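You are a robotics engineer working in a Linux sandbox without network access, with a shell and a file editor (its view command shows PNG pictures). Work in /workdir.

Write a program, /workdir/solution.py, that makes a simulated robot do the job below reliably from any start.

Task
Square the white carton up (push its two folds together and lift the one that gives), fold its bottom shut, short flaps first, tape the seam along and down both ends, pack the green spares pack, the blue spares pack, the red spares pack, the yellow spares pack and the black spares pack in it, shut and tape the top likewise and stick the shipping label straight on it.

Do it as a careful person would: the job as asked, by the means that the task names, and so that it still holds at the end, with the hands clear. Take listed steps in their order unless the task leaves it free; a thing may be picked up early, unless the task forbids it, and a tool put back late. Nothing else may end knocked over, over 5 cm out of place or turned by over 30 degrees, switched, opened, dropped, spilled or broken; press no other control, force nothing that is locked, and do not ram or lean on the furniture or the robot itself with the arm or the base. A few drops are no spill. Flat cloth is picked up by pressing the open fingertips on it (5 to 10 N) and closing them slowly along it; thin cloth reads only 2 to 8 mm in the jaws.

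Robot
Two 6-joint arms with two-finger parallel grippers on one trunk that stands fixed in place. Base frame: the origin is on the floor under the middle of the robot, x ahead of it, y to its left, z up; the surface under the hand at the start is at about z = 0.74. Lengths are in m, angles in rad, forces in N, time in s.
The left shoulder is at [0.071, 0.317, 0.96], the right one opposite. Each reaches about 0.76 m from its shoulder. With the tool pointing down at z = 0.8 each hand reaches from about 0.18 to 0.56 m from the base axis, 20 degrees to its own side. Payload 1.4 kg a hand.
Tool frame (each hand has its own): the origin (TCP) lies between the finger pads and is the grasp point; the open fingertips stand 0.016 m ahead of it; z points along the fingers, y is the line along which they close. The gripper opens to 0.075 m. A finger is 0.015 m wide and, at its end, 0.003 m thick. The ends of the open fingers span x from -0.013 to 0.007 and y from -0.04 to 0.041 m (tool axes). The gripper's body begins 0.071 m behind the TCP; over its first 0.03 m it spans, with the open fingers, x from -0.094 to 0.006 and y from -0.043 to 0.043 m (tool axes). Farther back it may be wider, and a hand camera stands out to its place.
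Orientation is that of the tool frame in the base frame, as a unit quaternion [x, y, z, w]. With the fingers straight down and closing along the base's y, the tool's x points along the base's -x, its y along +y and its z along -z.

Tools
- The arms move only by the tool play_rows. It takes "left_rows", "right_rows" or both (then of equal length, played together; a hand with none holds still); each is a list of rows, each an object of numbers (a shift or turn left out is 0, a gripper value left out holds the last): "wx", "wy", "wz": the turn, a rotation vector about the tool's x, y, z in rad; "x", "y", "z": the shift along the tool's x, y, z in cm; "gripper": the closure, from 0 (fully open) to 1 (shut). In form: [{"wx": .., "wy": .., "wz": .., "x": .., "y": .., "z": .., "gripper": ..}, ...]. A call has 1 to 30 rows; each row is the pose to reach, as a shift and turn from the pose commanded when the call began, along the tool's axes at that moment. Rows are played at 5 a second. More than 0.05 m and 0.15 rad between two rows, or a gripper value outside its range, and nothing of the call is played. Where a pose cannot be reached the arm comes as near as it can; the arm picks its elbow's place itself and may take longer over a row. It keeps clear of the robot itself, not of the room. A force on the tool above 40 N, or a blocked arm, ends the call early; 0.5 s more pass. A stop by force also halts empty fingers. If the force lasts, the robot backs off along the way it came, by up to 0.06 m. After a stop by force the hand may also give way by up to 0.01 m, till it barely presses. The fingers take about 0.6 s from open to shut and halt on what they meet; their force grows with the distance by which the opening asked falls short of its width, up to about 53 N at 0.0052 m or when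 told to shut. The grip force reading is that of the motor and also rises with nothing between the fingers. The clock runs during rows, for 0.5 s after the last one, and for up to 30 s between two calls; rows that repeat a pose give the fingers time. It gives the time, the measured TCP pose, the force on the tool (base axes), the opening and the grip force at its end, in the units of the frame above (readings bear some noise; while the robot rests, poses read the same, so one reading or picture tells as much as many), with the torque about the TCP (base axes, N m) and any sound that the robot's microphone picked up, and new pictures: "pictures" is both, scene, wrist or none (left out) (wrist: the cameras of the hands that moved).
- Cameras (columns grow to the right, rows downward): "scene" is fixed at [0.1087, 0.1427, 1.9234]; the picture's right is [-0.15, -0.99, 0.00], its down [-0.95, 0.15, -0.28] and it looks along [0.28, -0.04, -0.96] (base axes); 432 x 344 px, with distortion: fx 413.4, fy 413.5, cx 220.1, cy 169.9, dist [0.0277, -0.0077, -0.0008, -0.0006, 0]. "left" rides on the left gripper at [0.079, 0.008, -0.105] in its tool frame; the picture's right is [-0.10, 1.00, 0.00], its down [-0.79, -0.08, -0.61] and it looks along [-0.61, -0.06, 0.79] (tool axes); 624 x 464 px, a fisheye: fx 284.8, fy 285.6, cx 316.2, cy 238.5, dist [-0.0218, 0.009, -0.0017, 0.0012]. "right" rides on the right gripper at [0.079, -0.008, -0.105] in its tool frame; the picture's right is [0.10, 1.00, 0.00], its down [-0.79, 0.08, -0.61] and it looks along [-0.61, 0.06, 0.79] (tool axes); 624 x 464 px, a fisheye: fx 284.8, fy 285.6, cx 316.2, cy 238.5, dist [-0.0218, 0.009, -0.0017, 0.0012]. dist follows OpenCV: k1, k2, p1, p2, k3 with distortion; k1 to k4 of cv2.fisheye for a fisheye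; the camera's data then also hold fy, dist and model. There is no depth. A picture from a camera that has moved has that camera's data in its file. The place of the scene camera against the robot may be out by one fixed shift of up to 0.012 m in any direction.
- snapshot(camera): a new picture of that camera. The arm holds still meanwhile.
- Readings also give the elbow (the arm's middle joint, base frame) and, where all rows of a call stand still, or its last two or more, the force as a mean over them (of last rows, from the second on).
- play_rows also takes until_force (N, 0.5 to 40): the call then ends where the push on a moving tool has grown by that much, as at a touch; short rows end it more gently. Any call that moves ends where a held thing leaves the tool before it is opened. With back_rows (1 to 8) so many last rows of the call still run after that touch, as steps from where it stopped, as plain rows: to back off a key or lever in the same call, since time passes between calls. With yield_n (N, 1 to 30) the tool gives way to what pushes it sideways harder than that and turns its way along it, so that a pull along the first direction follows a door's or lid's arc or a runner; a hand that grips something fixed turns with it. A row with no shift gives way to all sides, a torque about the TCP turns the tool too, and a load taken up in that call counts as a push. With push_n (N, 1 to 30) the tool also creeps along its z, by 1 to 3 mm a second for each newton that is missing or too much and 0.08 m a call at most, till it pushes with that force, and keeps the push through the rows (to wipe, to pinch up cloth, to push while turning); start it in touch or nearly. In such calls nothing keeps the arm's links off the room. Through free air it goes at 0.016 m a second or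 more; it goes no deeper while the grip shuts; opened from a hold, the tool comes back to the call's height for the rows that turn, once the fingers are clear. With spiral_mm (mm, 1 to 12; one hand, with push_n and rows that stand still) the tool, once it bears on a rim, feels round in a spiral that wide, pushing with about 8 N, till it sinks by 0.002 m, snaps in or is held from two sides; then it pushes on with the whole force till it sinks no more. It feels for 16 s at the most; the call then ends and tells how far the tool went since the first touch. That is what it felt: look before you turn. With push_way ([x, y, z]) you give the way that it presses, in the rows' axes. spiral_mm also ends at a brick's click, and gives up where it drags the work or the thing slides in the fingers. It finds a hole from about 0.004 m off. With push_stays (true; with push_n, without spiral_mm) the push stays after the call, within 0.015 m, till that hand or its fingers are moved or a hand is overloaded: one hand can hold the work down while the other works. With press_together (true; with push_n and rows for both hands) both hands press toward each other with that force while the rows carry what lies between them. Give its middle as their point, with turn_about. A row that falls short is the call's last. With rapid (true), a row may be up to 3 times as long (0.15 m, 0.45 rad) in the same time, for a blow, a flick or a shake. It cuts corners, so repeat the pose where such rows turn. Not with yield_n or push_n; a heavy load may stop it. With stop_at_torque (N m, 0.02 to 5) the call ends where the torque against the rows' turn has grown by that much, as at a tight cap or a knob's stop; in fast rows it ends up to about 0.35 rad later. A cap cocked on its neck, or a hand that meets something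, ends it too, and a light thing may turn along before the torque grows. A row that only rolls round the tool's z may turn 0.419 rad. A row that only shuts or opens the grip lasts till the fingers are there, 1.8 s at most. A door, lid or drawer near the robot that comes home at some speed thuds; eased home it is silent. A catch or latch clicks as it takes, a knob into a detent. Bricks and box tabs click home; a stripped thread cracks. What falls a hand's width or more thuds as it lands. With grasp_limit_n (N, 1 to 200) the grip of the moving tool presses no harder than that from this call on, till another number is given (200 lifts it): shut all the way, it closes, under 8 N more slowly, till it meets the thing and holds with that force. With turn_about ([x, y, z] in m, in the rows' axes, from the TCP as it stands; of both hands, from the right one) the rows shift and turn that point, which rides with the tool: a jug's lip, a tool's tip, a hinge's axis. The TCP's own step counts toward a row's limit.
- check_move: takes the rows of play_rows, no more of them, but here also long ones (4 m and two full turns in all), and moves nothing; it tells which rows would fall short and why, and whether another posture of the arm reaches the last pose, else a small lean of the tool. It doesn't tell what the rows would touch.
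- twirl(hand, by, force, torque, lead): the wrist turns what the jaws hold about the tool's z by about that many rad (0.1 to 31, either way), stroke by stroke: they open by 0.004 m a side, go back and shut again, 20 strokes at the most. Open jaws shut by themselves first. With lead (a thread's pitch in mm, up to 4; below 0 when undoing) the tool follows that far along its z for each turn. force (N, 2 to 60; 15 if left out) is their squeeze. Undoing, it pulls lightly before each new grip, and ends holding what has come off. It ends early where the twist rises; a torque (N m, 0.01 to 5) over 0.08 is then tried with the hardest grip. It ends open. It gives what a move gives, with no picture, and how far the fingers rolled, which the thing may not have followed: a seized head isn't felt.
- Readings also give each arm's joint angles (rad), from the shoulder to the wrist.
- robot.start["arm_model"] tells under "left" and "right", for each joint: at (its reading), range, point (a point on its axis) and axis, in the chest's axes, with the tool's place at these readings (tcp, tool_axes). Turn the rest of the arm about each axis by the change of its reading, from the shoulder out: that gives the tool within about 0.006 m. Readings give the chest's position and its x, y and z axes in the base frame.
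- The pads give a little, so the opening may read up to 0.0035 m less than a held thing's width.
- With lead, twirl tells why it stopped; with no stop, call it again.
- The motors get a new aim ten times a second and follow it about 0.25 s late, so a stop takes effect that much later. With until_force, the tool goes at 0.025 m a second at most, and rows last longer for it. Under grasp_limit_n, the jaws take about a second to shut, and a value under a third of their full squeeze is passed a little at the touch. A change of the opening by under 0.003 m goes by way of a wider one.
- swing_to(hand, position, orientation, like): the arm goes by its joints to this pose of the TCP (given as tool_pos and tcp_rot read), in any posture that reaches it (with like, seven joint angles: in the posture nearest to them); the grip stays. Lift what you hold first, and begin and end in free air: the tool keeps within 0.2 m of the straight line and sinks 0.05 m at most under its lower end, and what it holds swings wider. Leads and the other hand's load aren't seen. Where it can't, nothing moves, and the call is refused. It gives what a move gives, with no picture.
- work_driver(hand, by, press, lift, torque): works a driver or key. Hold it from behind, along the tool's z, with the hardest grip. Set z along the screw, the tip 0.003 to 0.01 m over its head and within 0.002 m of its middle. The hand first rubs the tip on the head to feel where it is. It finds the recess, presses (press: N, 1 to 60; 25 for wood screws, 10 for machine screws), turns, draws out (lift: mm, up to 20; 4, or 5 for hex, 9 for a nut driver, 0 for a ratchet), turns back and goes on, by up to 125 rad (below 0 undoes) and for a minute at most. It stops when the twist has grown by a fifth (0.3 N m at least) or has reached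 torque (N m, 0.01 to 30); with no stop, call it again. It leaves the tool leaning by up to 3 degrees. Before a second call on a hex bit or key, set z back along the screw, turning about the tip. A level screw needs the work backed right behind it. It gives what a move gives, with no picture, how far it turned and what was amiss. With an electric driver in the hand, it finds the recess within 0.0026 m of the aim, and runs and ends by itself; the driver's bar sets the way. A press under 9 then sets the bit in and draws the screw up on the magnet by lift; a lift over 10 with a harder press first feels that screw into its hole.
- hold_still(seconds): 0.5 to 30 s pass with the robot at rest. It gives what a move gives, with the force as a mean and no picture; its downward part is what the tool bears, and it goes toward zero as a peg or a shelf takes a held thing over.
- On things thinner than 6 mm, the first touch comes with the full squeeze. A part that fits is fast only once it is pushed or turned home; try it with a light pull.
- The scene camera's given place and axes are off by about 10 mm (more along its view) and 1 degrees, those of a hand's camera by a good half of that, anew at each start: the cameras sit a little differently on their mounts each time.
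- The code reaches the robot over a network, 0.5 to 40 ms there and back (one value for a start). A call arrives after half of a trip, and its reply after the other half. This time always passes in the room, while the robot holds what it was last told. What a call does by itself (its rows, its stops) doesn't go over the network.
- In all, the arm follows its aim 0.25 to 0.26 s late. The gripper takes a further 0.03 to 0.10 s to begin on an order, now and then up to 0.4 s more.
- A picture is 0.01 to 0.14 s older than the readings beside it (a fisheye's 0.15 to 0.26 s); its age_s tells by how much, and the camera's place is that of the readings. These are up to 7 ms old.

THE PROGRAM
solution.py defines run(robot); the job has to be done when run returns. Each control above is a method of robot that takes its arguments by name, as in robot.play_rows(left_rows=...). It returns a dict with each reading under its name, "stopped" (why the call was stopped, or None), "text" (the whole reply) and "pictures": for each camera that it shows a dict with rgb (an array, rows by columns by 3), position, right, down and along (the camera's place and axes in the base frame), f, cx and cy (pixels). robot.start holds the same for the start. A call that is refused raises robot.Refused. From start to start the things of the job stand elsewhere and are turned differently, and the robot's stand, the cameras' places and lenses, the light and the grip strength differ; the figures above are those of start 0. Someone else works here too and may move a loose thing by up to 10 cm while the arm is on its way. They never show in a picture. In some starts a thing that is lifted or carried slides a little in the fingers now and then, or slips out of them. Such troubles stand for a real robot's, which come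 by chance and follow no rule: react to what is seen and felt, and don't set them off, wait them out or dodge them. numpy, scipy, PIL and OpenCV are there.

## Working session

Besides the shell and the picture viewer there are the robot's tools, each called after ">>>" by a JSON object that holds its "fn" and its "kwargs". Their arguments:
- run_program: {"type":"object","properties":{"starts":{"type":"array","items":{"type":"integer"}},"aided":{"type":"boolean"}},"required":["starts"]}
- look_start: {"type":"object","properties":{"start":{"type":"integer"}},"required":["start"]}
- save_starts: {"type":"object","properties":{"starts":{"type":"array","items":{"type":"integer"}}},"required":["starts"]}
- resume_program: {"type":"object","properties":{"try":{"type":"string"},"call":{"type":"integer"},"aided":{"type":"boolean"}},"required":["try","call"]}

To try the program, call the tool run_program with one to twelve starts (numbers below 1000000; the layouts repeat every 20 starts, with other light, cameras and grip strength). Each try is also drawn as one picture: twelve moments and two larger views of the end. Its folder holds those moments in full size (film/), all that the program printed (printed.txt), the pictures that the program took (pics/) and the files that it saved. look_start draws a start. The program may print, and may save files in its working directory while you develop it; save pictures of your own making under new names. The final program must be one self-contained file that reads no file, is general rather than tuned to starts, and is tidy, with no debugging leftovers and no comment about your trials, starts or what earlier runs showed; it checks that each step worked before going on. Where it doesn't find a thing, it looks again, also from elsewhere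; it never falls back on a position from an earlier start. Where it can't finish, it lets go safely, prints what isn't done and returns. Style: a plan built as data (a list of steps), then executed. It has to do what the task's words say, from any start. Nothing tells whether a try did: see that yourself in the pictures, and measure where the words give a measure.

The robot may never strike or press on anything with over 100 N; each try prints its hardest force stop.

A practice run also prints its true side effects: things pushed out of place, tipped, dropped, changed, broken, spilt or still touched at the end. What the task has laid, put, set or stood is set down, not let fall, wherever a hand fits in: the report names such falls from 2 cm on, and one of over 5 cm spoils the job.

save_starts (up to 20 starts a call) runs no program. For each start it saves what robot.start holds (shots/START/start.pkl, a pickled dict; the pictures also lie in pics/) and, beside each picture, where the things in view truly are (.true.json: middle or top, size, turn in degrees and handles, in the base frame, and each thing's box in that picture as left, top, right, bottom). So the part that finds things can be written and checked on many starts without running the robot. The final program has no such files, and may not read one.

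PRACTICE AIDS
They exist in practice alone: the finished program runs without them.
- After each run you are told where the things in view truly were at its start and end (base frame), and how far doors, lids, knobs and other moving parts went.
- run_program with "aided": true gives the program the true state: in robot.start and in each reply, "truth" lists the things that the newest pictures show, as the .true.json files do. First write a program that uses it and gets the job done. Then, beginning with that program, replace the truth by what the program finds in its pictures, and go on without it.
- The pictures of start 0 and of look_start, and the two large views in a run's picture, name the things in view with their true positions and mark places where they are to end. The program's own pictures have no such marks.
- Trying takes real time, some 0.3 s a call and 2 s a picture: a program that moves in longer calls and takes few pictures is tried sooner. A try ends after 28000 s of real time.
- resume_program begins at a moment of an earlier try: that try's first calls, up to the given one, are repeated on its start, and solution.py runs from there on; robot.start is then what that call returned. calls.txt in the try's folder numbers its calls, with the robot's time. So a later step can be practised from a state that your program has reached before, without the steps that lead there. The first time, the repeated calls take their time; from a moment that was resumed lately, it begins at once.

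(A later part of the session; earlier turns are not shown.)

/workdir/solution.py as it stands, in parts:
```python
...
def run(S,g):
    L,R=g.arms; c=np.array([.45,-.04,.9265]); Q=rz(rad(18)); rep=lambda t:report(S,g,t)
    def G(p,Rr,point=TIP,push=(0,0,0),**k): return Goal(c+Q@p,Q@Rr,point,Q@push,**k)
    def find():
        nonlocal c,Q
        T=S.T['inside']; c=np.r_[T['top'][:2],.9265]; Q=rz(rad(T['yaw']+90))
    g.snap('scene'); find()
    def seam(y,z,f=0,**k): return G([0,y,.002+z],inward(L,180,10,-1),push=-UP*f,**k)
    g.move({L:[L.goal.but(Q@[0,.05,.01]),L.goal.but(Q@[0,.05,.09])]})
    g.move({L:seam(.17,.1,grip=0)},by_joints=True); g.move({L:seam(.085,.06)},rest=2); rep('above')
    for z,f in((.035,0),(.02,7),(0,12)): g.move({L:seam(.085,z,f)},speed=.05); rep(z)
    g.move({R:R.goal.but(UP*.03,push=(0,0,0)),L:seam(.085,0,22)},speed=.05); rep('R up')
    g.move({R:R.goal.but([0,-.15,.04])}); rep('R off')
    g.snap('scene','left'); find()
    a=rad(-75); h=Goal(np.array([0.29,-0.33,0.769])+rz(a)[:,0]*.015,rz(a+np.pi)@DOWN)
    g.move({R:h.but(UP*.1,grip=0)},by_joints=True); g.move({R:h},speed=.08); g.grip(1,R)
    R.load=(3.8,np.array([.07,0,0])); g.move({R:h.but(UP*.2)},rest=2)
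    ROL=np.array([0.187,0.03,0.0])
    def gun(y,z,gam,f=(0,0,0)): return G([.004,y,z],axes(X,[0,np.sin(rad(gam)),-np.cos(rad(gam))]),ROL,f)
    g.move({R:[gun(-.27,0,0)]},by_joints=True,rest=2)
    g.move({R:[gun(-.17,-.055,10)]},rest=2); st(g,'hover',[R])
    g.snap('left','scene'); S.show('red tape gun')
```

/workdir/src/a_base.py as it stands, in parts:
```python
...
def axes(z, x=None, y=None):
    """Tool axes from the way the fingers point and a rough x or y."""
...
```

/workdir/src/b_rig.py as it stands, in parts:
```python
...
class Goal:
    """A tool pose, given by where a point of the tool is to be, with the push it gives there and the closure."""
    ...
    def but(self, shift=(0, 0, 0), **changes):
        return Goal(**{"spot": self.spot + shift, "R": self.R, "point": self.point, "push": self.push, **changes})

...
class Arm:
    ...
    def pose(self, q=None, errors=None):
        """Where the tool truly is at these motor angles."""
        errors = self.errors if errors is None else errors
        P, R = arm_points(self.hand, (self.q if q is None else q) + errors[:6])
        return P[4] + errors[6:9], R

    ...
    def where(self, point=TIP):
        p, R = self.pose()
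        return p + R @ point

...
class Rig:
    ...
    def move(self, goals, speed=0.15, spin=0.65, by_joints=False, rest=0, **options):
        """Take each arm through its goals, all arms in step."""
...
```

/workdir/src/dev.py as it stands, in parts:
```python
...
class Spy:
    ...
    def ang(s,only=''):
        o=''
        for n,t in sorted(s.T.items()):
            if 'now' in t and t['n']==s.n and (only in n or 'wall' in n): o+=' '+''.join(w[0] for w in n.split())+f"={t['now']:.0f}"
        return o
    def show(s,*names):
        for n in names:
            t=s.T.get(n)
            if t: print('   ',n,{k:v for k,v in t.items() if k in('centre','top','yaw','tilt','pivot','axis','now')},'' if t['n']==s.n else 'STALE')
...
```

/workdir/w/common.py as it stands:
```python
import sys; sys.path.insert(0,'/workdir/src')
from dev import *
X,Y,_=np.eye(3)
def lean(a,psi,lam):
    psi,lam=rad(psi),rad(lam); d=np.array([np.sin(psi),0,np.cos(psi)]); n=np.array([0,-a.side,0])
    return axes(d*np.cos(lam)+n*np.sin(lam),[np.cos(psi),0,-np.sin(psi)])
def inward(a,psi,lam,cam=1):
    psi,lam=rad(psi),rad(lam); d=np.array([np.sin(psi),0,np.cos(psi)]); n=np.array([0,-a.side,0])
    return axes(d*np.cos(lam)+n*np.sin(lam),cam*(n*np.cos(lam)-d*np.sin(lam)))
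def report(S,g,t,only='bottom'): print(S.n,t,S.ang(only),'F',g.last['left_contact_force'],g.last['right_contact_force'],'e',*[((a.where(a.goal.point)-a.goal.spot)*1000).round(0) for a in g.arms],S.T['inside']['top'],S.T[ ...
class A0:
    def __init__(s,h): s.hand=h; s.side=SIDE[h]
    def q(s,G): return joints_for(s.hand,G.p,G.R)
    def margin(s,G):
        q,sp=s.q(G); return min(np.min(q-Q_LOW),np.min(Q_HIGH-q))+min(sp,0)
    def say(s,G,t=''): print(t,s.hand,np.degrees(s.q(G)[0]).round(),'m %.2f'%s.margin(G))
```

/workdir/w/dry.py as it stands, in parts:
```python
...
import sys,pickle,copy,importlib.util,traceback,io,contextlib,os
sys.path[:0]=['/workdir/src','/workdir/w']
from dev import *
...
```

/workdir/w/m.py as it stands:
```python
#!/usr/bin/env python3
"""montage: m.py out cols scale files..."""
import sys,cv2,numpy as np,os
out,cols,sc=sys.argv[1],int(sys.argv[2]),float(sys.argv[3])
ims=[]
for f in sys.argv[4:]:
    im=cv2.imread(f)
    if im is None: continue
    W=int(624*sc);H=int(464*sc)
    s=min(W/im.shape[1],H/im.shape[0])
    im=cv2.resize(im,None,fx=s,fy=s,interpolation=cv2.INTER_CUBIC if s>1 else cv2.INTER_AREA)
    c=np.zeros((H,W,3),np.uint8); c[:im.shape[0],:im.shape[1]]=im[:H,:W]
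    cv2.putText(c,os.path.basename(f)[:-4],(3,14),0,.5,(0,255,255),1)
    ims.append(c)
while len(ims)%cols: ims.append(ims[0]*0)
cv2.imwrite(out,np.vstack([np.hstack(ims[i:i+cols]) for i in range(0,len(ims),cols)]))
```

>>> {"fn": "resume_program", "kwargs": {"try": "041_start0", "call": 108, "aided": true}}

```text
start 0: the program ran to its end; ended at 166 s after 2 calls; force stops 0; side effects: ship carton front bottom is still touched; picture: runs/043_start0/film.png
truly, at the start (base frame, m): white carton middle [0.366, 0.153, 0.742], turned -73.0 degrees; spares pack middle [0.649, 0.178, 0.76], turned 89.0 degrees; white carton inside top [0.323, 0.14, 0.828], turned -73.0 degrees; spares pack middle [0.455, 0.547, 0.756], turned 20.0 degrees; spares pack middle [0.442, 0.365, 0.753], turned -110.0 degrees; spares pack middle [0.551, 0.447, 0.755], turned -124.0 degrees; spares pack middle [0.594, 0.312, 0.752], turned -43.0 degrees; shipping label middle [0.622, -0.415, 0.815], turned -126.0 degrees; white carton back bottom flap middle [0.324, -0.037, 0.752], turned to 0.0 degrees (shut 90.0, open 0.0); white carton back wall middle [0.414, -0.01, 0.752], turned to 178.0 degrees (shut 90.0, open 0.0); white carton front bottom flap middle [0.276, 0.126, 0.742], turned to 0.0 degrees (shut 90.0, open 0.0); white carton left bottom flap middle [0.269, 0.161, 0.749], turned to 0.0 degrees (shut 90.0, open 0.0); white carton back top flap middle [0.504, 0.017, 0.752], turned to 0.0 degrees (shut 90.0, open 0.0); white carton left wall middle [0.356, 0.187, 0.749], turned to 2.0 degrees (shut 90.0, open 0.0); white carton front top flap middle [0.456, 0.18, 0.742], turned to 0.0 degrees (shut 90.0, open 0.0); red tape gun middle [0.463, -0.256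, 0.769], turned 2.0 degrees
truly, at the end (base frame, m): white carton middle [0.362, -0.055, 0.876], turned -74.0 degrees; spares pack middle [0.649, 0.178, 0.76], turned 89.0 degrees; white carton inside top [0.445, -0.031, 0.921], turned -74.0 degrees; spares pack middle [0.455, 0.547, 0.756], turned 20.0 degrees; spares pack middle [0.442, 0.365, 0.753], turned -110.0 degrees; spares pack middle [0.551, 0.447, 0.755], turned -124.0 degrees; spares pack middle [0.594, 0.312, 0.752], turned -43.0 degrees; shipping label middle [0.622, -0.415, 0.815], turned -126.0 degrees; white carton right bottom flap middle [0.47, -0.109, 0.923], turned to 90.1 degrees (shut 90.0, open 0.0); white carton front bottom flap middle [0.404, -0.043, 0.927], turned to 90.3 degrees (shut 90.0, open 0.0); white carton right wall middle [0.48, -0.151, 0.876], turned to 87.8 degrees (shut 90.0, open 0.0); white carton back bottom flap middle [0.498, -0.022, 0.953], turned to 53.0 degrees (shut 90.0, open 0.0); white carton back wall middle [0.531, -0.013, 0.876], turned to 92.2 degrees (shut 90.0, open 0.0); white carton left bottom flap middle [0.423, 0.041, 0.923], turned to 90.0 degrees (shut 90.0, open 0.0); white carton right top flap middle [0.48, -0.151, 0.786], turned to 0.0 degrees (shut 90.0, open 0.0); white carton left wall middle [0.413, 0.083, 0.876], turned to 87.8 degrees (shut 90.0, open 0.0)
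truly, parts that move: white carton back bottom flap turns from 90 (shut) to 0 (open) degrees: 0 at the start, 0 to 90.3 on the way, 53 at the end; white carton back wall turns from 90 (shut) to 0 (open) degrees: 178 at the start, 90.7 to 178 on the way, 92.2 at the end; white carton front bottom flap turns from 90 (shut) to 0 (open) degrees: 0 at the start, -0.7 to 90.3 on the way, 90.3 at the end; white carton left bottom flap turns from 90 (shut) to 0 (open) degrees: 0 at the start, 0 to 90.1 on the way, 90 at the end; white carton back top flap turns from 90 (shut) to 0 (open) degrees: 0 at the start, 0 to 0 on the way, 0 at the end; white carton left wall turns from 90 (shut) to 0 (open) degrees: 2 at the start, 2 to 89.3 on the way, 87.8 at the end; white carton front top flap turns from 90 (shut) to 0 (open) degrees: 0 at the start, 0 to 0 on the way, 0 at the end; white carton right bottom flap turns from 90 (shut) to 0 (open) degrees: 90 at the start, 88 to 90.1 on the way, 90.1 at the end
['run:57', 'run:13', 'move:134', 'w:54', 'play:139', 'order:77'] Trouble('the left hand does not reach [0.398 0.132 1.028]')
real 3
```

```bash
cd /workdir; sed -i 's/inward(L,180,10,-1)/inward(L,180,22,-1)/; s/Q@\[0,.05,.09\])\]/Q@[0,.05,.07])]/; s/seam(.17,.1,grip=0)},by_joints=True); g.move({L:seam(.085,.06)}/seam(.21,.07,grip=0)},by_joints=True); g.move({L:seam(.085,.06)}/' solution.py; python3 w/dry.py 041_start0 108
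```

```text
    red tape gun {'centre': [0.322, -0.383, 0.769], 'yaw': -74.0, 'tilt': 0} STALE
real 0
sim seconds 26
(12, 'left') -0.01 [  6.  11. 124.  16.  88. -21.] [0.359 0.16  1.011]
(13, 'left') 0.07 [  4.  11. 121.  20.  84. -16.] [0.368 0.137 1.003]
```

>>> {"fn": "resume_program", "kwargs": {"try": "041_start0", "call": 108, "aided": true}}

```text
start 0: the program ran to its end; ended at 192 s after 19 calls; force stops 0; side effects: ship carton back bottom is still touched; ship carton front bottom is still touched; ship gun is still touched; picture: runs/044_start0/film.png
truly, at the start (base frame, m): white carton middle [0.366, 0.153, 0.742], turned -73.0 degrees; spares pack middle [0.649, 0.178, 0.76], turned 89.0 degrees; white carton inside top [0.323, 0.14, 0.828], turned -73.0 degrees; spares pack middle [0.455, 0.547, 0.756], turned 20.0 degrees; spares pack middle [0.442, 0.365, 0.753], turned -110.0 degrees; spares pack middle [0.551, 0.447, 0.755], turned -124.0 degrees; spares pack middle [0.594, 0.312, 0.752], turned -43.0 degrees; shipping label middle [0.622, -0.415, 0.815], turned -126.0 degrees; white carton back bottom flap middle [0.324, -0.037, 0.752], turned to 0.0 degrees (shut 90.0, open 0.0); white carton back wall middle [0.414, -0.01, 0.752], turned to 178.0 degrees (shut 90.0, open 0.0); white carton front bottom flap middle [0.276, 0.126, 0.742], turned to 0.0 degrees (shut 90.0, open 0.0); white carton left bottom flap middle [0.269, 0.161, 0.749], turned to 0.0 degrees (shut 90.0, open 0.0); white carton back top flap middle [0.504, 0.017, 0.752], turned to 0.0 degrees (shut 90.0, open 0.0); white carton left wall middle [0.356, 0.187, 0.749], turned to 2.0 degrees (shut 90.0, open 0.0); white carton front top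 flap middle [0.456, 0.18, 0.742], turned to 0.0 degrees (shut 90.0, open 0.0); red tape gun middle [0.463, -0.256, 0.769], turned 2.0 degrees
truly, at the end (base frame, m): white carton middle [0.363, -0.055, 0.876], turned -74.0 degrees; spares pack middle [0.649, 0.178, 0.76], turned 89.0 degrees; white carton inside top [0.446, -0.031, 0.921], turned -74.0 degrees; spares pack middle [0.455, 0.547, 0.756], turned 20.0 degrees; spares pack middle [0.442, 0.365, 0.753], turned -110.0 degrees; spares pack middle [0.551, 0.447, 0.755], turned -124.0 degrees; spares pack middle [0.594, 0.312, 0.752], turned -43.0 degrees; shipping label middle [0.622, -0.415, 0.815], turned -126.0 degrees; white carton left bottom flap middle [0.424, 0.042, 0.923], turned to 90.0 degrees (shut 90.0, open 0.0); white carton left wall middle [0.414, 0.084, 0.876], turned to 87.9 degrees (shut 90.0, open 0.0); red tape gun middle [0.517, -0.258, 0.997], turned 107.0 degrees; white carton front bottom flap middle [0.404, -0.043, 0.927], turned to 90.3 degrees (shut 90.0, open 0.0); white carton back bottom flap middle [0.49, -0.024, 0.927], turned to 90.3 degrees (shut 90.0, open 0.0); white carton back wall middle [0.531, -0.012, 0.876], turned to 92.1 degrees (shut 90.0, open 0.0); white carton left top flap middle [0.414, 0.083, 0.786], turned to -0.0 degrees (shut 90.0, open 0.0); white carton right bottom flap middle [0.47, -0.109, 0.923], turned to 90.0 degrees (shut 90.0, open 0.0)
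truly, parts that move: white carton back bottom flap turns from 90 (shut) to 0 (open) degrees: 0 at the start, 0 to 90.3 on the way, 90.3 at the end; white carton back wall turns from 90 (shut) to 0 (open) degrees: 178 at the start, 92.1 to 178 on the way, 92.1 at the end; white carton front bottom flap turns from 90 (shut) to 0 (open) degrees: 0 at the start, 0 to 90.3 on the way, 90.3 at the end; white carton left bottom flap turns from 90 (shut) to 0 (open) degrees: 0 at the start, 0 to 90.1 on the way, 90 at the end; white carton back top flap turns from 90 (shut) to 0 (open) degrees: 0 at the start, 0 to 0 on the way, 0 at the end; white carton left wall turns from 90 (shut) to 0 (open) degrees: 2 at the start, 2 to 87.9 on the way, 87.9 at the end; white carton front top flap turns from 90 (shut) to 0 (open) degrees: 0 at the start, 0 to 0 on the way, 0 at the end; white carton right bottom flap turns from 90 (shut) to 0 (open) degrees: 90.1 at the start, 90 to 90.1 on the way, 90 at the end
112 above  bbf=53 bw=92 fbf=90 lbf=90 lw=88 rbf=90 rw=88 F [-4.3, 2.5, -2.8] [-3.0, -0.2, 17.2] e [ 1.  0. -0.] [-4. -2. -4.] [0.446, -0.031, 0.921] -74.0
113 0.035  bbf=59 bw=92 fbf=90 lbf=90 lw=88 rbf=90 rw=88 F [4.1, -2.4, 2.6] [-3.7, -0.1, 16.9] e [-1.  2. -1.] [-4. -2. -4.] [0.446, -0.031, 0.921] -74.0
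114 0.02  bbf=74 bw=92 fbf=90 lbf=90 lw=88 rbf=90 rw=88 F [-1.3, -0.2, 4.0] [-2.4, 0.8, 16.0] e [-2.  3. -2.] [-4. -2. -4.] [0.446, -0.031, 0.921] -74.0
115 0  bbf=90 bw=92 fbf=90 lbf=90 lw=88 rbf=90 rw=88 F [1.2, 0.2, 20.7] [-3.0, 0.3, 15.8] e [-3.  4. -1.] [-3. -2. -4.] [0.447, -0.03, 0.921] -74.0
116 R up  bbf=90 bw=92 fbf=90 lbf=90 lw=88 rbf=90 rw=88 F [-1.2, 0.3, 26.2] [0.8, -0.4, -1.5] e [-7.  5. -7.] [ 3.  0. -1.] [0.447, -0.03, 0.921] -74.0
117 R off  bbf=90 bw=92 fbf=90 lbf=90 lw=88 rbf=90 rw=88 F [-1.8, 0.8, 26.2] [-3.0, 0.6, -2.0] e [-7.  5. -7.] [3. 1. 1.] [0.446, -0.03, 0.921] -74.0
#125 t=191.5 hover r [ 0.496 -0.192  0.869] err [-0.3  0.1 -2.4] [ 0.4  0.3 -0.4] F [-0.5, 0.7, -2.0] w 0.0218 m 0.59
    red tape gun {'centre': [0.517, -0.258, 0.997], 'yaw': 107.0, 'tilt': 90} 
real 56
```

View /workdir/runs/044_start0/film.png

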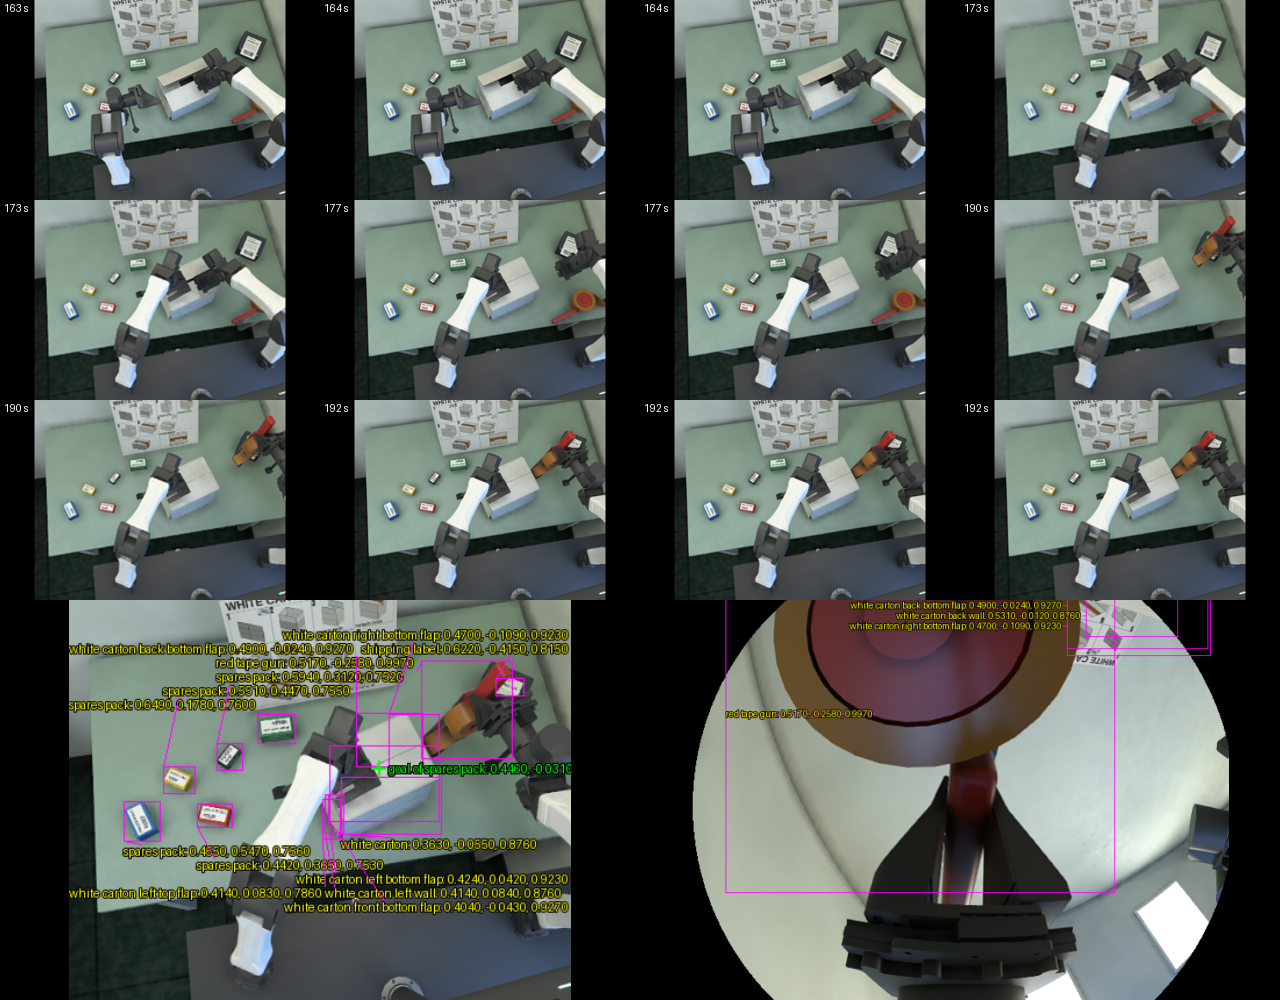

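```bash
cd /workdir; cat > solution.py <<'E'
import sys; sys.path.insert(0,'/workdir/w')
from common import *
@session
def run(S,g):
    L,R=g.arms; c=np.array([.446,-.031,.9265]); Q=rz(rad(16))
    def rep(t):
        report(S,g,t); tx=g.last['text']; i=tx.find('sound'); 
        if i>=0: print('    ',tx[i:i+100].split('\n')[0])
    def G(p,Rr,point=TIP,push=(0,0,0),**k): return Goal(c+Q@p,Q@Rr,point,Q@push,**k)
    ROL=np.array([0.187,0.03,0.0])
    def gun(y,z,gam,f=(0,0,0)): return G([.002,y,z],axes(X,[0,np.sin(rad(gam)),-np.cos(rad(gam))]),ROL,f)
    g.move({R:gun(-.14,-.055,15)},speed=.04); rep('near')
    g.move({R:gun(-.136,-.055,15,5*Y)},speed=.04,rest=3); rep('press')
    g.move({R:gun(-.136,-.005,15,5*Y)},speed=.03); rep('up')
    g.move({R:[gun(-.124-.012*np.cos(a),.002+.012*np.sin(a),15,5*Y*np.cos(a)-8*UP*np.sin(a)) for a in rad([0,30,60,90])]},speed=.02); rep('corner')
    g.move({R:gun(-.06,.014,15,-8*UP+Y)},speed=.03); rep('top'); g.snap('scene','left')
    g.move({R:gun(.0,.014,25,-8*UP+Y)},speed=.03); rep('top')
    g.snap('left','scene'); S.show('red tape gun'); print(g.last['text']); print(S.T.keys())
E
python3 w/dry.py 044_start0 125
```

```text
dict_keys(['white carton', 'green', 'inside', 'blue', 'red', 'yellow', 'black', 'shipping label', 'back bottom flap', 'back wall', 'front bottom flap', 'left bottom flap', 'back top flap', 'left wall', 'front top flap', 'red tape gun', 'label feeder', 'left top flap', 'right wall', 'right top flap', 'right bottom flap'])
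real 0
sim seconds 11
```

>>> {"fn": "resume_program", "kwargs": {"try": "044_start0", "call": 125, "aided": true}}

```text
start 0: the program ran to its end; ended at 203 s after 10 calls; force stops 0; side effects: ship carton back bottom is still touched; ship carton front bottom is still touched; ship gun is still touched; picture: runs/045_start0/film.png
truly, at the start (base frame, m): white carton middle [0.366, 0.153, 0.742], turned -73.0 degrees; spares pack middle [0.649, 0.178, 0.76], turned 89.0 degrees; white carton inside top [0.323, 0.14, 0.828], turned -73.0 degrees; spares pack middle [0.455, 0.547, 0.756], turned 20.0 degrees; spares pack middle [0.442, 0.365, 0.753], turned -110.0 degrees; spares pack middle [0.551, 0.447, 0.755], turned -124.0 degrees; spares pack middle [0.594, 0.312, 0.752], turned -43.0 degrees; shipping label middle [0.622, -0.415, 0.815], turned -126.0 degrees; white carton back bottom flap middle [0.324, -0.037, 0.752], turned to 0.0 degrees (shut 90.0, open 0.0); white carton back wall middle [0.414, -0.01, 0.752], turned to 178.0 degrees (shut 90.0, open 0.0); white carton front bottom flap middle [0.276, 0.126, 0.742], turned to 0.0 degrees (shut 90.0, open 0.0); white carton left bottom flap middle [0.269, 0.161, 0.749], turned to 0.0 degrees (shut 90.0, open 0.0); white carton back top flap middle [0.504, 0.017, 0.752], turned to 0.0 degrees (shut 90.0, open 0.0); white carton left wall middle [0.356, 0.187, 0.749], turned to 2.0 degrees (shut 90.0, open 0.0); white carton front top flap middle [0.456, 0.18, 0.742], turned to 0.0 degrees (shut 90.0, open 0.0); red tape gun middle [0.463, -0.256, 0.769], turned 2.0 degrees
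truly, at the end (base frame, m): white carton middle [0.357, -0.041, 0.887], turned -74.0 degrees; spares pack middle [0.649, 0.178, 0.76], turned 89.0 degrees; white carton inside top [0.439, -0.013, 0.932], turned -74.0 degrees; spares pack middle [0.455, 0.547, 0.756], turned 20.0 degrees; spares pack middle [0.442, 0.365, 0.753], turned -110.0 degrees; spares pack middle [0.551, 0.447, 0.755], turned -124.0 degrees; spares pack middle [0.594, 0.312, 0.752], turned -43.0 degrees; shipping label middle [0.622, -0.415, 0.815], turned -126.0 degrees; white carton left bottom flap middle [0.417, 0.06, 0.926], turned to 90.0 degrees (shut 90.0, open 0.0); white carton left wall middle [0.408, 0.097, 0.875], turned to 88.0 degrees (shut 90.0, open 0.0); red tape gun middle [0.472, -0.201, 0.998], turned -151.0 degrees; white carton front bottom flap middle [0.397, -0.024, 0.937], turned to 90.3 degrees (shut 90.0, open 0.0); white carton back bottom flap middle [0.483, -0.006, 0.938], turned to 90.3 degrees (shut 90.0, open 0.0); white carton right bottom flap middle [0.463, -0.09, 0.942], turned to 90.0 degrees (shut 90.0, open 0.0); white carton right wall middle [0.475, -0.136, 0.9], turned to 88.0 degrees (shut 90.0, open 0.0); white carton back wall middle [0.526, 0.001, 0.888], turned to 92.0 degrees (shut 90.0, open 0.0)
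truly, parts that move: white carton back bottom flap turns from 90 (shut) to 0 (open) degrees: 0 at the start, 0 to 90.3 on the way, 90.3 at the end; white carton back wall turns from 90 (shut) to 0 (open) degrees: 178 at the start, 92 to 178 on the way, 92 at the end; white carton front bottom flap turns from 90 (shut) to 0 (open) degrees: 0 at the start, 0 to 90.3 on the way, 90.3 at the end; white carton left bottom flap turns from 90 (shut) to 0 (open) degrees: 0 at the start, 0 to 90.1 on the way, 90 at the end; white carton back top flap turns from 90 (shut) to 0 (open) degrees: 0 at the start, 0 to 0 on the way, 0 at the end; white carton left wall turns from 90 (shut) to 0 (open) degrees: 2 at the start, 2 to 88 on the way, 88 at the end; white carton front top flap turns from 90 (shut) to 0 (open) degrees: 0 at the start, 0 to 0 on the way, 0 at the end; white carton right bottom flap turns from 90 (shut) to 0 (open) degrees: 90.1 at the start, 90 to 90.1 on the way, 90 at the end
126 near  bbf=90 bw=92 fbf=90 lbf=90 lw=88 rbf=90 F [0.2, -0.7, 25.3] [4.0, -0.2, -4.3] e [-8.  5. -7.] [-1. -3. -3.] [0.446, -0.031, 0.921] -74.0
127 press  bbf=90 bw=92 fbf=90 lbf=90 lw=88 rbf=90 F [-1.5, 0.4, 26.4] [4.0, -6.0, -3.5] e [-7.  5. -8.] [ 0. -1. -1.] [0.446, -0.031, 0.921] -74.0
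  #128 heard rip, rip
128 up  bbf=90 bw=92 fbf=90 lbf=90 lw=88 rbf=90 F [-2.4, 1.3, 26.2] [3.0, -3.1, -7.6] e [-8.  7. -8.] [1. 0. 0.] [0.445, -0.029, 0.922] -74.0
129 corner  bbf=90 bw=92 fbf=90 lbf=90 lw=88 rbf=90 F [-2.7, 1.7, 26.1] [5.7, -1.6, -2.9] e [-7.  6. -8.] [-24. -23. -40.] [0.446, -0.031, 0.921] -74.0
130 top  bbf=90 bw=92 fbf=90 lbf=90 lw=88 rbf=90 F [-1.7, 3.5, 30.6] [1.3, -10.0, -3.0] e [-11.  14.  -8.] [-15. -70. -54.] [0.443, -0.02, 0.927] -74.0
133 top  bbf=90 bw=92 fbf=90 lbf=90 lw=88 rbf=90 rw=88 F [0.2, 4.2, 32.9] [3.7, -11.7, 0.9] e [-15.  21.  -8.] [  -9. -110.  -78.] [0.439, -0.013, 0.932] -74.0
    red tape gun {'centre': [0.472, -0.201, 0.998], 'yaw': -151.0, 'tilt': 79} 
clock: 202.7
left_tool_pos: [0.4032, 0.0783, 0.9368]
left_tcp_rot: [0.582, 0.8, -0.1, 0.103]
left_contact_force: [0.2, 4.2, 32.9]
left_torque: [-0.07, 0.29, -0.37]
left_gripper_width: 0.0744
left_finger_force: 0.1
left_joint angles: [0.553, 0.487, 0.0, 1.372, 1.089, 1.358, -0.682]
left_elbow: [0.1819, 0.2249, 1.193]
right_tool_pos: [0.4634, -0.1687, 1.0719]
right_tcp_rot: [-0.017, 0.737, 0.08, 0.671]
right_contact_force: [3.7, -11.7, 0.9]
right_torque: [-2.16, -0.39, 0.6]
right_gripper_width: 0.0238
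right_finger_force: 52.7
right_joint angles: [0.403, -0.262, 0.0, 2.388, -0.464, 1.831, 0.119]
right_elbow: [0.015, -0.3189, 1.2149]
right joints allow a turn about the tool's z of: [1.571, -2.443]
chest position: [-0.0003, -0.0002, 0.96]
chest axes: [[1.0, 0.0, 0.0004], [0.0, 1.0, 0.0003], [-0.0004, -0.0003, 1.0]]
dict_keys(['white carton', 'green', 'inside', 'blue', 'red', 'yellow', 'black', 'shipping label', 'back bottom flap', 'back wall', 'front bottom flap', 'left bottom flap', 'back top flap', 'left wall', 'front top flap', 'red tape gun', 'label feeder', 'left top flap', 'right wall', 'right top flap', 'right bottom flap'])
real 31
```

```bash
cd /workdir; cat w/c.py; d=runs/045_start0; ls $d/pics; python3 - <<'E'
import cv2,glob,numpy as np
fs=sorted(glob.glob('/workdir/runs/045_start0/film/*.png'))
ims=[cv2.resize(cv2.imread(f)[50:210,220:400],None,fx=2,fy=2,interpolation=cv2.INTER_CUBIC) for f in [fs[i] for i in (2,3,5,11)]]
cv2.imwrite('/workdir/w/a.png',np.hstack(ims)); print(fs)
E
```

```text
#!/usr/bin/env python3
"""crops: c.py out cols size file:x:y:half[:rot] ..."""
import sys,cv2,numpy as np,os
out,cols,S=sys.argv[1],int(sys.argv[2]),int(sys.argv[3]); ims=[]
for a in sys.argv[4:]:
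    f,x,y,h,*r=a.split(':'); im=cv2.imread(f); x,y,h=float(x),float(y),float(h); s=S/2/h
    c=cv2.warpAffine(im,np.array([[s,0,S/2-s*x],[0,s,S/2-s*y]]),(S,S),flags=cv2.INTER_CUBIC)
    c=(255*(c/255.)**.7).astype(np.uint8)
    if r: c=c[::-1,::-1].copy()
    cv2.putText(c,os.path.basename(f)[:-4],(3,14),0,.5,(0,255,255),1); ims.append(c)
while len(ims)%cols: ims.append(ims[0]*0)
cv2.imwrite(out,np.vstack([np.hstack(ims[i:i+cols]) for i in range(0,len(ims),cols)]))
166_scene.json
166_scene.png
167_left.json
167_left.png
169_left.json
169_left.png
170_scene.json
170_scene.png
['/workdir/runs/045_start0/film/00_163s.png', '/workdir/runs/045_start0/film/01_172s.png', '/workdir/runs/045_start0/film/02_172s.png', '/workdir/runs/045_start0/film/03_182s.png', '/workdir/runs/045_start0/film/04_182s.png', '/workdir/runs/045_start0/film/05_192s.png', '/workdir/runs/045_start0/film/06_192s.png', '/workdir/runs/045_start0/film/07_201s.png', '/workdir/runs/045_start0/film/08_201s.png', '/workdir/runs/045_start0/film/09_203s.png', '/workdir/runs/045_start0/film/10_203s.png', '/workdir/runs/045_start0/film/11_203s.png']
```

View /workdir/w/a.png

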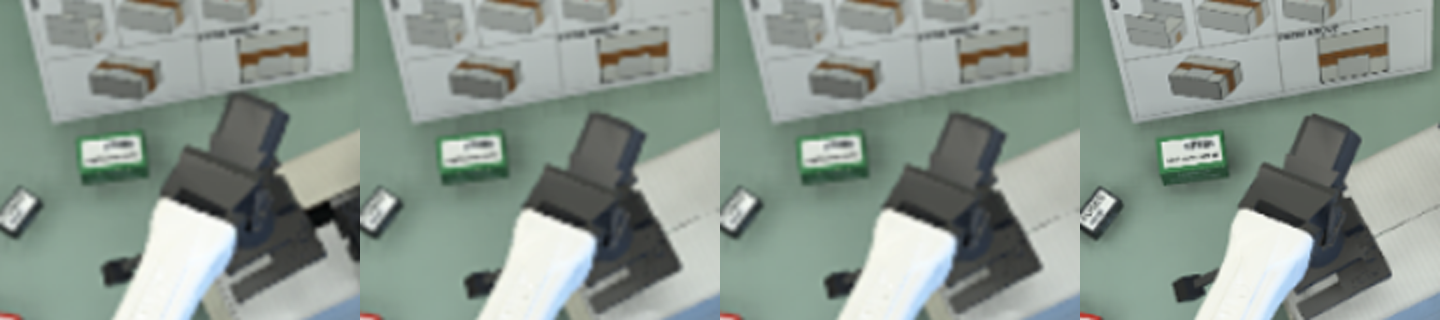

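```bash
cd /workdir; cat > w/tp.py <<'E'
from common import *
ROL=np.array([0.187,0.03,0.0])
class Box:
    def __init__(s,S,g,z=.9265): s.S,s.g,s.z=S,g,z; s.find()
    def find(s):
        T=s.S.T['inside']; s.c=np.r_[T['top'][:2],s.z]; s.Q=rz(rad(T['yaw']+90))
    def G(s,p,Rr,point=TIP,push=(0,0,0),**k): return Goal(s.c+s.Q@p,s.Q@Rr,point,s.Q@push,**k)
    def gun(s,y,z,gam,f=(0,0,0),x=.002): return s.G([x,y,z],axes(X,[0,np.sin(rad(gam)),-np.cos(rad(gam))]),ROL,f)
    def rep(s,t):
        g,S=s.g,s.S; R=g.right; T=S.T['inside']; M=s.Q.T@R.pose()[1]
        print(S.n,t,S.ang('k bottom'),'roller',(1000*s.Q.T@(R.where(ROL)-s.c)).round(),'gam %.0f'%np.degrees(np.arctan2(M[1,0],-M[2,0])),'F',(s.Q.T@g.last['right_contact_force']).round(1),'w',R.width,T['top'],T['yaw'],'' if T['n']==S.n else 'stale')
E
cat > solution.py <<'E'
import sys; sys.path.insert(0,'/workdir/w')
from tp import *
@session
def run(S,g):
    L,R=g.arms; B=Box(S,g); gun,rep=B.gun,B.rep
    g.move({R:gun(-.14,-.055,15)},speed=.04); rep('near')
    g.move({R:gun(-.136,-.055,15,4*Y)},speed=.04,rest=3); rep('press')
    g.move({R:gun(-.136,-.015,15,3*Y)},speed=.03); rep('up')
    g.move({R:gun(-.136,.002,15,1.5*Y)},speed=.03); rep('up')
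    g.move({R:gun(-.128,.018,15)},speed=.03); rep('over')
    g.move({R:gun(-.112,.018,15)},speed=.03); rep('over')
    g.move({R:gun(-.112,.014,15,-5*UP)},speed=.03); rep('land')
    g.move({R:gun(-.06,.014,15,-5*UP)},speed=.03); rep('top'); g.snap('scene')
    g.move({R:gun(.0,.014,25,-5*UP)},speed=.03); rep('top')
    g.move({R:gun(.03,.014,32,-5*UP)},speed=.03); rep('top')
    g.snap('left','scene'); S.show('red tape gun')
    g.move({L:L.goal.but(UP*.03,push=(0,0,0))},speed=.04,rest=5); rep('L up')
    g.move({L:L.goal.but([0,.1,0])}); g.snap('left','scene'); rep('L off')
E
python3 w/dry.py 044_start0 125
```

```text
142 L off  bbf=90 bw=92 lw=88 roller [-18.  22. -23.] gam 30 F [-0.3  0.8 -2. ] w 0.0218 [0.446, -0.031, 0.921] -74.0 
real 0
sim seconds 17
```

>>> {"fn": "resume_program", "kwargs": {"try": "044_start0", "call": 125, "aided": true}}

```text
start 0: the program ran to its end; ended at 209 s after 17 calls; force stops 0; side effects: ship gun is still touched; picture: runs/046_start0/film.png
truly, at the start (base frame, m): white carton middle [0.366, 0.153, 0.742], turned -73.0 degrees; spares pack middle [0.649, 0.178, 0.76], turned 89.0 degrees; white carton inside top [0.323, 0.14, 0.828], turned -73.0 degrees; spares pack middle [0.455, 0.547, 0.756], turned 20.0 degrees; spares pack middle [0.442, 0.365, 0.753], turned -110.0 degrees; spares pack middle [0.551, 0.447, 0.755], turned -124.0 degrees; spares pack middle [0.594, 0.312, 0.752], turned -43.0 degrees; shipping label middle [0.622, -0.415, 0.815], turned -126.0 degrees; white carton back bottom flap middle [0.324, -0.037, 0.752], turned to 0.0 degrees (shut 90.0, open 0.0); white carton back wall middle [0.414, -0.01, 0.752], turned to 178.0 degrees (shut 90.0, open 0.0); white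 carton front bottom flap middle [0.276, 0.126, 0.742], turned to 0.0 degrees (shut 90.0, open 0.0); white carton left bottom flap middle [0.269, 0.161, 0.749], turned to 0.0 degrees (shut 90.0, open 0.0); white carton back top flap middle [0.504, 0.017, 0.752], turned to 0.0 degrees (shut 90.0, open 0.0); white carton left wall middle [0.356, 0.187, 0.749], turned to 2.0 degrees (shut 90.0, open 0.0); white carton front top flap middle [0.456, 0.18, 0.742], turned to 0.0 degrees (shut 90.0, open 0.0); red tape gun middle [0.463, -0.256, 0.769], turned 2.0 degrees
truly, at the end (base frame, m): white carton middle [0.359, -0.056, 0.876], turned -74.0 degrees; spares pack middle [0.649, 0.178, 0.76], turned 89.0 degrees; white carton inside top [0.443, -0.032, 0.921], turned -74.0 degrees; spares pack middle [0.455, 0.547, 0.756], turned 20.0 degrees; spares pack middle [0.442, 0.365, 0.753], turned -110.0 degrees; spares pack middle [0.551, 0.447, 0.755], turned -124.0 degrees; spares pack middle [0.594, 0.312, 0.752], turned -43.0 degrees; shipping label middle [0.622, -0.415, 0.815], turned -126.0 degrees; red tape gun middle [0.474, -0.112, 1.034], turned 104.0 degrees; white carton left wall middle [0.41, 0.082, 0.876], turned to 87.9 degrees (shut 90.0, open 0.0); white carton left bottom flap middle [0.42, 0.041, 0.923], turned to 90.0 degrees (shut 90.0, open 0.0); white carton right bottom flap middle [0.467, -0.11, 0.923], turned to 90.0 degrees (shut 90.0, open 0.0); white carton back bottom flap middle [0.486, -0.025, 0.927], turned to 90.3 degrees (shut 90.0, open 0.0); white carton front bottom flap middle [0.401, -0.044, 0.927], turned to 90.3 degrees (shut 90.0, open 0.0); white carton left top flap middle [0.41, 0.082, 0.787], turned to -0.0 degrees (shut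 90.0, open 0.0); white carton right wall middle [0.477, -0.152, 0.876], turned to 87.9 degrees (shut 90.0, open 0.0)
truly, parts that move: white carton back bottom flap turns from 90 (shut) to 0 (open) degrees: 0 at the start, 0 to 90.3 on the way, 90.3 at the end; white carton back wall turns from 90 (shut) to 0 (open) degrees: 178 at the start, 92.1 to 178 on the way, 92.1 at the end; white carton front bottom flap turns from 90 (shut) to 0 (open) degrees: 0 at the start, 0 to 90.3 on the way, 90.3 at the end; white carton left bottom flap turns from 90 (shut) to 0 (open) degrees: 0 at the start, 0 to 90 on the way, 90 at the end; white carton back top flap turns from 90 (shut) to 0 (open) degrees: 0 at the start, 0 to 0 on the way, 0 at the end; white carton left wall turns from 90 (shut) to 0 (open) degrees: 2 at the start, 2 to 87.9 on the way, 87.9 at the end; white carton front top flap turns from 90 (shut) to 0 (open) degrees: 0 at the start, 0 to 0 on the way, 0 at the end; white carton left top flap turns from 90 (shut) to 0 (open) degrees: -0 at the start, -0 to -0 on the way, -0 at the end
126 near  bbf=90 bw=92 lw=88 roller [   0. -143.  -58.] gam 15 F [ 3.8 -1.3 -4.3] w 0.0218 [0.446, -0.031, 0.921] -74.0 
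127 press  bbf=90 bw=92 lw=88 roller [   3. -138.  -55.] gam 14 F [ 3.4 -6.5 -4.8] w 0.0218 [0.446, -0.031, 0.921] -74.0 
  #128 heard rip
128 up  bbf=90 bw=92 lw=88 roller [   5. -139.  -12.] gam 15 F [ 1.3 -3.3 -7.3] w 0.0218 [0.446, -0.031, 0.921] -74.0 
  #129 heard rip
129 up  bbf=90 bw=92 lw=88 roller [   6. -136.    9.] gam 16 F [ 1.4 -1.1 -5.6] w 0.0218 [0.446, -0.031, 0.921] -74.0 
130 over  bbf=90 bw=92 lw=88 roller [   3. -126.   23.] gam 16 F [ 0.2 -1.5 -7.3] w 0.0218 [0.446, -0.031, 0.921] -74.0 
131 over  bbf=90 bw=92 lw=88 roller [   1. -108.   18.] gam 16 F [ 4.6 -0.6 -2.9] w 0.0218 [0.446, -0.031, 0.921] -74.0 
  #132 heard rip
132 land  bbf=90 bw=92 lw=88 roller [   2. -108.   14.] gam 16 F [-2.  -1.1  3.9] w 0.0218 [0.446, -0.031, 0.921] -74.0 
  #133 heard rip
133 top  bbf=90 bw=92 lw=88 roller [  3. -59.  14.] gam 16 F [-3.  -0.9  0.5] w 0.0218 [0.446, -0.031, 0.921] -74.0 
  #135 heard rip
135 top  bbf=90 bw=92 lw=88 roller [ 5. -1. 14.] gam 25 F [-0.2 -1.6  3.6] w 0.0218 [0.446, -0.031, 0.921] -74.0 
  #136 heard rip
136 top  bbf=90 bw=92 lw=88 roller [ 3. 27. 13.] gam 32 F [-0.5 -1.3  4. ] w 0.0218 [0.446, -0.031, 0.921] -74.0 
    red tape gun {'centre': [0.474, -0.113, 1.034], 'yaw': 104.0, 'tilt': 90} 
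139 L up  bbf=90 bw=92 lw=88 roller [ 3. 29. 14.] gam 32 F [ 0.9 -0.9  2.3] w 0.0218 [0.443, -0.032, 0.921] -74.0 
142 L off  bbf=90 lw=88 rw=88 roller [ 3. 29. 14.] gam 32 F [ 0.8 -1.6  2.2] w 0.0218 [0.443, -0.032, 0.921] -74.0 
real 45
```

```bash
cd /workdir; d=runs/046_start0; ls $d/pics | grep png; python3 w/m.py w/a.png 3 0.9 $(ls $d/pics/*left.png) $(ls $d/film/*.png | tail -1)
```

```text
170_scene.png
173_left.png
174_scene.png
177_left.png
178_scene.png
```

View /workdir/w/a.png

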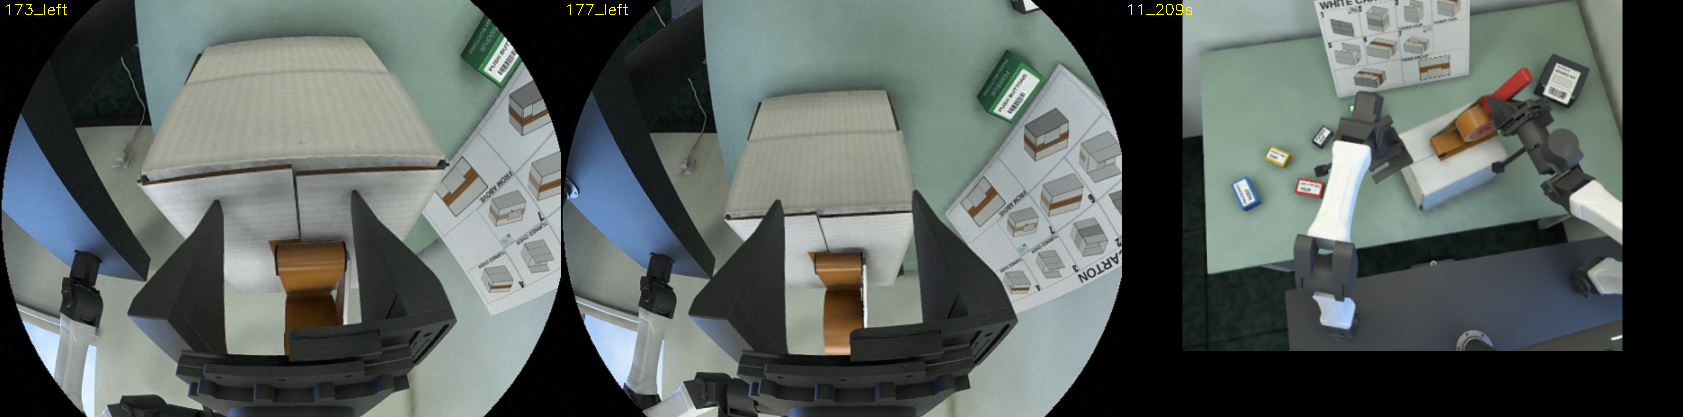

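```bash
cd /workdir; cat > solution.py <<'E'
import sys; sys.path.insert(0,'/workdir/w')
from tp import *
@session
def run(S,g):
    L,R=g.arms; B=Box(S,g); gun,rep=B.gun,B.rep
    g.move({L:Goal([.45,.45,.9],inward(L,150,40,-1))},by_joints=True)
    g.move({R:gun(.07,.014,0,-5*UP)},speed=.05); rep('top')
    g.move({R:gun(.11,.014,-50,-5*UP)},speed=.05); rep('top')
    g.move({R:gun(.122,.014,-55,-2*UP)},speed=.03); rep('edge')
    g.move({R:gun(.133,.010,-55,-1*UP)},speed=.02); rep('corner')
    g.move({R:gun(.136,.0,-55,)},speed=.02); rep('corner')
    g.move({R:gun(.136,-.02,-55,-Y)},speed=.02); rep('down')
    g.move({R:gun(.136,-.06,-55,-Y)},speed=.02); rep('down'); g.snap('left','scene')
    for gam in (-45,-38,-30,-22):
        g.move({R:gun(.136,-.06,gam,-Y)},speed=.04); rep('cut')
    g.move({R:gun(.17,-.06,-22)},speed=.04); rep('away')
    g.snap('left','scene'); S.show('red tape gun')
E
python3 w/dry.py 046_start0 142
```

```text
    red tape gun {'centre': [0.474, -0.112, 1.034], 'yaw': 104.0, 'tilt': 90} 
real 0
sim seconds 25
(6, 'left') -0.36 [ 36.  31.  91.  64.  48. 138.] [0.45 0.45 0.9 ]
```

```bash
cd /workdir; sed -i 's/Goal(\[.45,.45,.9\],inward(L,150,40,-1))/Goal([.33,.40,.82],rz(.45)@inward(L,175,30,-1))/' solution.py; sed -i 's/    g.move({L:Goal(\[.33/    g.move({L:L.goal.but([0,.08,0])}); g.move({L:Goal([.33/' solution.py; python3 w/dry.py 046_start0 142
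```

```text
    red tape gun {'centre': [0.474, -0.112, 1.034], 'yaw': 104.0, 'tilt': 90} 
real 0
sim seconds 26
```

>>> {"fn": "resume_program", "kwargs": {"try": "046_start0", "call": 142, "aided": true}}

```text
start 0: the program ran to its end; ended at 236 s after 18 calls; force stops 0; side effects: ship gun is still touched; picture: runs/047_start0/film.png
truly, at the start (base frame, m): white carton middle [0.366, 0.153, 0.742], turned -73.0 degrees; spares pack middle [0.649, 0.178, 0.76], turned 89.0 degrees; white carton inside top [0.323, 0.14, 0.828], turned -73.0 degrees; spares pack middle [0.455, 0.547, 0.756], turned 20.0 degrees; spares pack middle [0.442, 0.365, 0.753], turned -110.0 degrees; spares pack middle [0.551, 0.447, 0.755], turned -124.0 degrees; spares pack middle [0.594, 0.312, 0.752], turned -43.0 degrees; shipping label middle [0.622, -0.415, 0.815], turned -126.0 degrees; white carton back bottom flap middle [0.324, -0.037, 0.752], turned to 0.0 degrees (shut 90.0, open 0.0); white carton back wall middle [0.414, -0.01, 0.752], turned to 178.0 degrees (shut 90.0, open 0.0); white carton front bottom flap middle [0.276, 0.126, 0.742], turned to 0.0 degrees (shut 90.0, open 0.0); white carton left bottom flap middle [0.269, 0.161, 0.749], turned to 0.0 degrees (shut 90.0, open 0.0); white carton back top flap middle [0.504, 0.017, 0.752], turned to 0.0 degrees (shut 90.0, open 0.0); white carton left wall middle [0.356, 0.187, 0.749], turned to 2.0 degrees (shut 90.0, open 0.0); white carton front top flap middle [0.456, 0.18, 0.742], turned to 0.0 degrees (shut 90.0, open 0.0); red tape gun middle [0.463, -0.256, 0.769], turned 2.0 degrees
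truly, at the end (base frame, m): white carton middle [0.365, -0.086, 0.876], turned -73.0 degrees; spares pack middle [0.649, 0.178, 0.76], turned 89.0 degrees; white carton inside top [0.448, -0.06, 0.921], turned -73.0 degrees; spares pack middle [0.455, 0.547, 0.756], turned 20.0 degrees; spares pack middle [0.442, 0.365, 0.753], turned -110.0 degrees; spares pack middle [0.551, 0.447, 0.755], turned -124.0 degrees; spares pack middle [0.594, 0.312, 0.752], turned -43.0 degrees; shipping label middle [0.622, -0.415, 0.815], turned -126.0 degrees; red tape gun middle [0.4, 0.141, 1.013], turned -72.0 degrees; white carton left bottom flap middle [0.424, 0.012, 0.923], turned to 90.0 degrees (shut 90.0, open 0.0); white carton left wall middle [0.412, 0.054, 0.876], turned to 87.9 degrees (shut 90.0, open 0.0); white carton front bottom flap middle [0.406, -0.073, 0.927], turned to 90.2 degrees (shut 90.0, open 0.0); white carton back bottom flap middle [0.491, -0.052, 0.927], turned to 90.2 degrees (shut 90.0, open 0.0); white carton left top flap middle [0.412, 0.054, 0.787], turned to -0.0 degrees (shut 90.0, open 0.0); white carton back wall middle [0.532, -0.039, 0.876], turned to 92.1 degrees (shut 90.0, open 0.0); white carton right bottom flap middle [0.474, -0.137, 0.923], turned to 90.0 degrees (shut 90.0, open 0.0)
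truly, parts that move: white carton back bottom flap turns from 90 (shut) to 0 (open) degrees: 0 at the start, 0 to 90.3 on the way, 90.2 at the end; white carton back wall turns from 90 (shut) to 0 (open) degrees: 178 at the start, 92.1 to 178 on the way, 92.1 at the end; white carton front bottom flap turns from 90 (shut) to 0 (open) degrees: 0 at the start, 0 to 90.3 on the way, 90.2 at the end; white carton left bottom flap turns from 90 (shut) to 0 (open) degrees: 0 at the start, 0 to 90 on the way, 90 at the end; white carton back top flap turns from 90 (shut) to 0 (open) degrees: 0 at the start, 0 to 0 on the way, 0 at the end; white carton left wall turns from 90 (shut) to 0 (open) degrees: 2 at the start, 2 to 87.9 on the way, 87.9 at the end; white carton front top flap turns from 90 (shut) to 0 (open) degrees: 0 at the start, -0.3 to 0 on the way, -0.3 at the end; white carton left top flap turns from 90 (shut) to 0 (open) degrees: -0 at the start, -0 to -0 on the way, -0 at the end
  #143 heard rip, rip
143 top  bbf=90 bw=92 lw=88 rw=88 roller [ 1. 73. 16.] gam 1 F [-1.5 -1.9  0.2] w 0.0218 [0.441, -0.032, 0.921] -74.0 
  #144 heard rip, rip
144 top  bbf=90 bw=92 lw=88 roller [  2. 109.  16.] gam -51 F [-2.4 -5.5  1.2] w 0.0218 [0.441, -0.032, 0.921] -74.0 
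145 edge  bbf=90 bw=92 lw=88 roller [  1. 120.  17.] gam -55 F [-3.2 -7.4 -1.9] w 0.0218 [0.441, -0.032, 0.921] -74.0 
146 corner  bbf=90 bw=92 lw=88 roller [  1. 135.   8.] gam -54 F [-1.7 -3.1 -4.6] w 0.0218 [0.441, -0.032, 0.921] -74.0 
147 corner  bbf=90 bw=92 lw=88 roller [ -0. 135.  -0.] gam -55 F [ 0.5  1.1 -2.5] w 0.0218 [0.441, -0.032, 0.921] -74.0 
148 down  bbf=90 bw=92 lw=88 roller [ -1. 134. -18.] gam -55 F [-0.7  0.5 -1.5] w 0.0218 [0.441, -0.033, 0.921] -74.0 
149 down  bbf=90 bw=92 lw=88 roller [ -2. 131. -59.] gam -55 F [ 0.7  0.9 -2.5] w 0.0218 [0.441, -0.036, 0.921] -74.0 
152 cut  bbf=90 bw=92 lw=88 roller [ -0. 128. -58.] gam -46 F [ 3.5  5.9 -5.2] w 0.0218 [0.442, -0.039, 0.921] -74.0 
153 cut  bbf=90 bw=92 lw=88 roller [ -0. 129. -58.] gam -39 F [ 3.4  5.4 -5.7] w 0.0218 [0.442, -0.039, 0.921] -73.0 
154 cut  bbf=90 bw=92 lw=88 roller [ -1. 128. -60.] gam -32 F [ 2.7  4.4 -4. ] w 0.0218 [0.445, -0.049, 0.921] -73.0 
155 cut  bbf=90 bw=92 lw=88 roller [  1. 128. -61.] gam -24 F [ 3.   4.7 -4.4] w 0.0218 [0.448, -0.06, 0.921] -73.0 
  #156 heard snap
156 away  bbf=90 bw=92 lw=88 roller [  3. 171. -57.] gam -21 F [-3.4 -5.9 -4.6] w 0.0218 [0.448, -0.06, 0.921] -73.0 
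    red tape gun {'centre': [0.4, 0.141, 1.013], 'yaw': -72.0, 'tilt': 91} 
real 61
```

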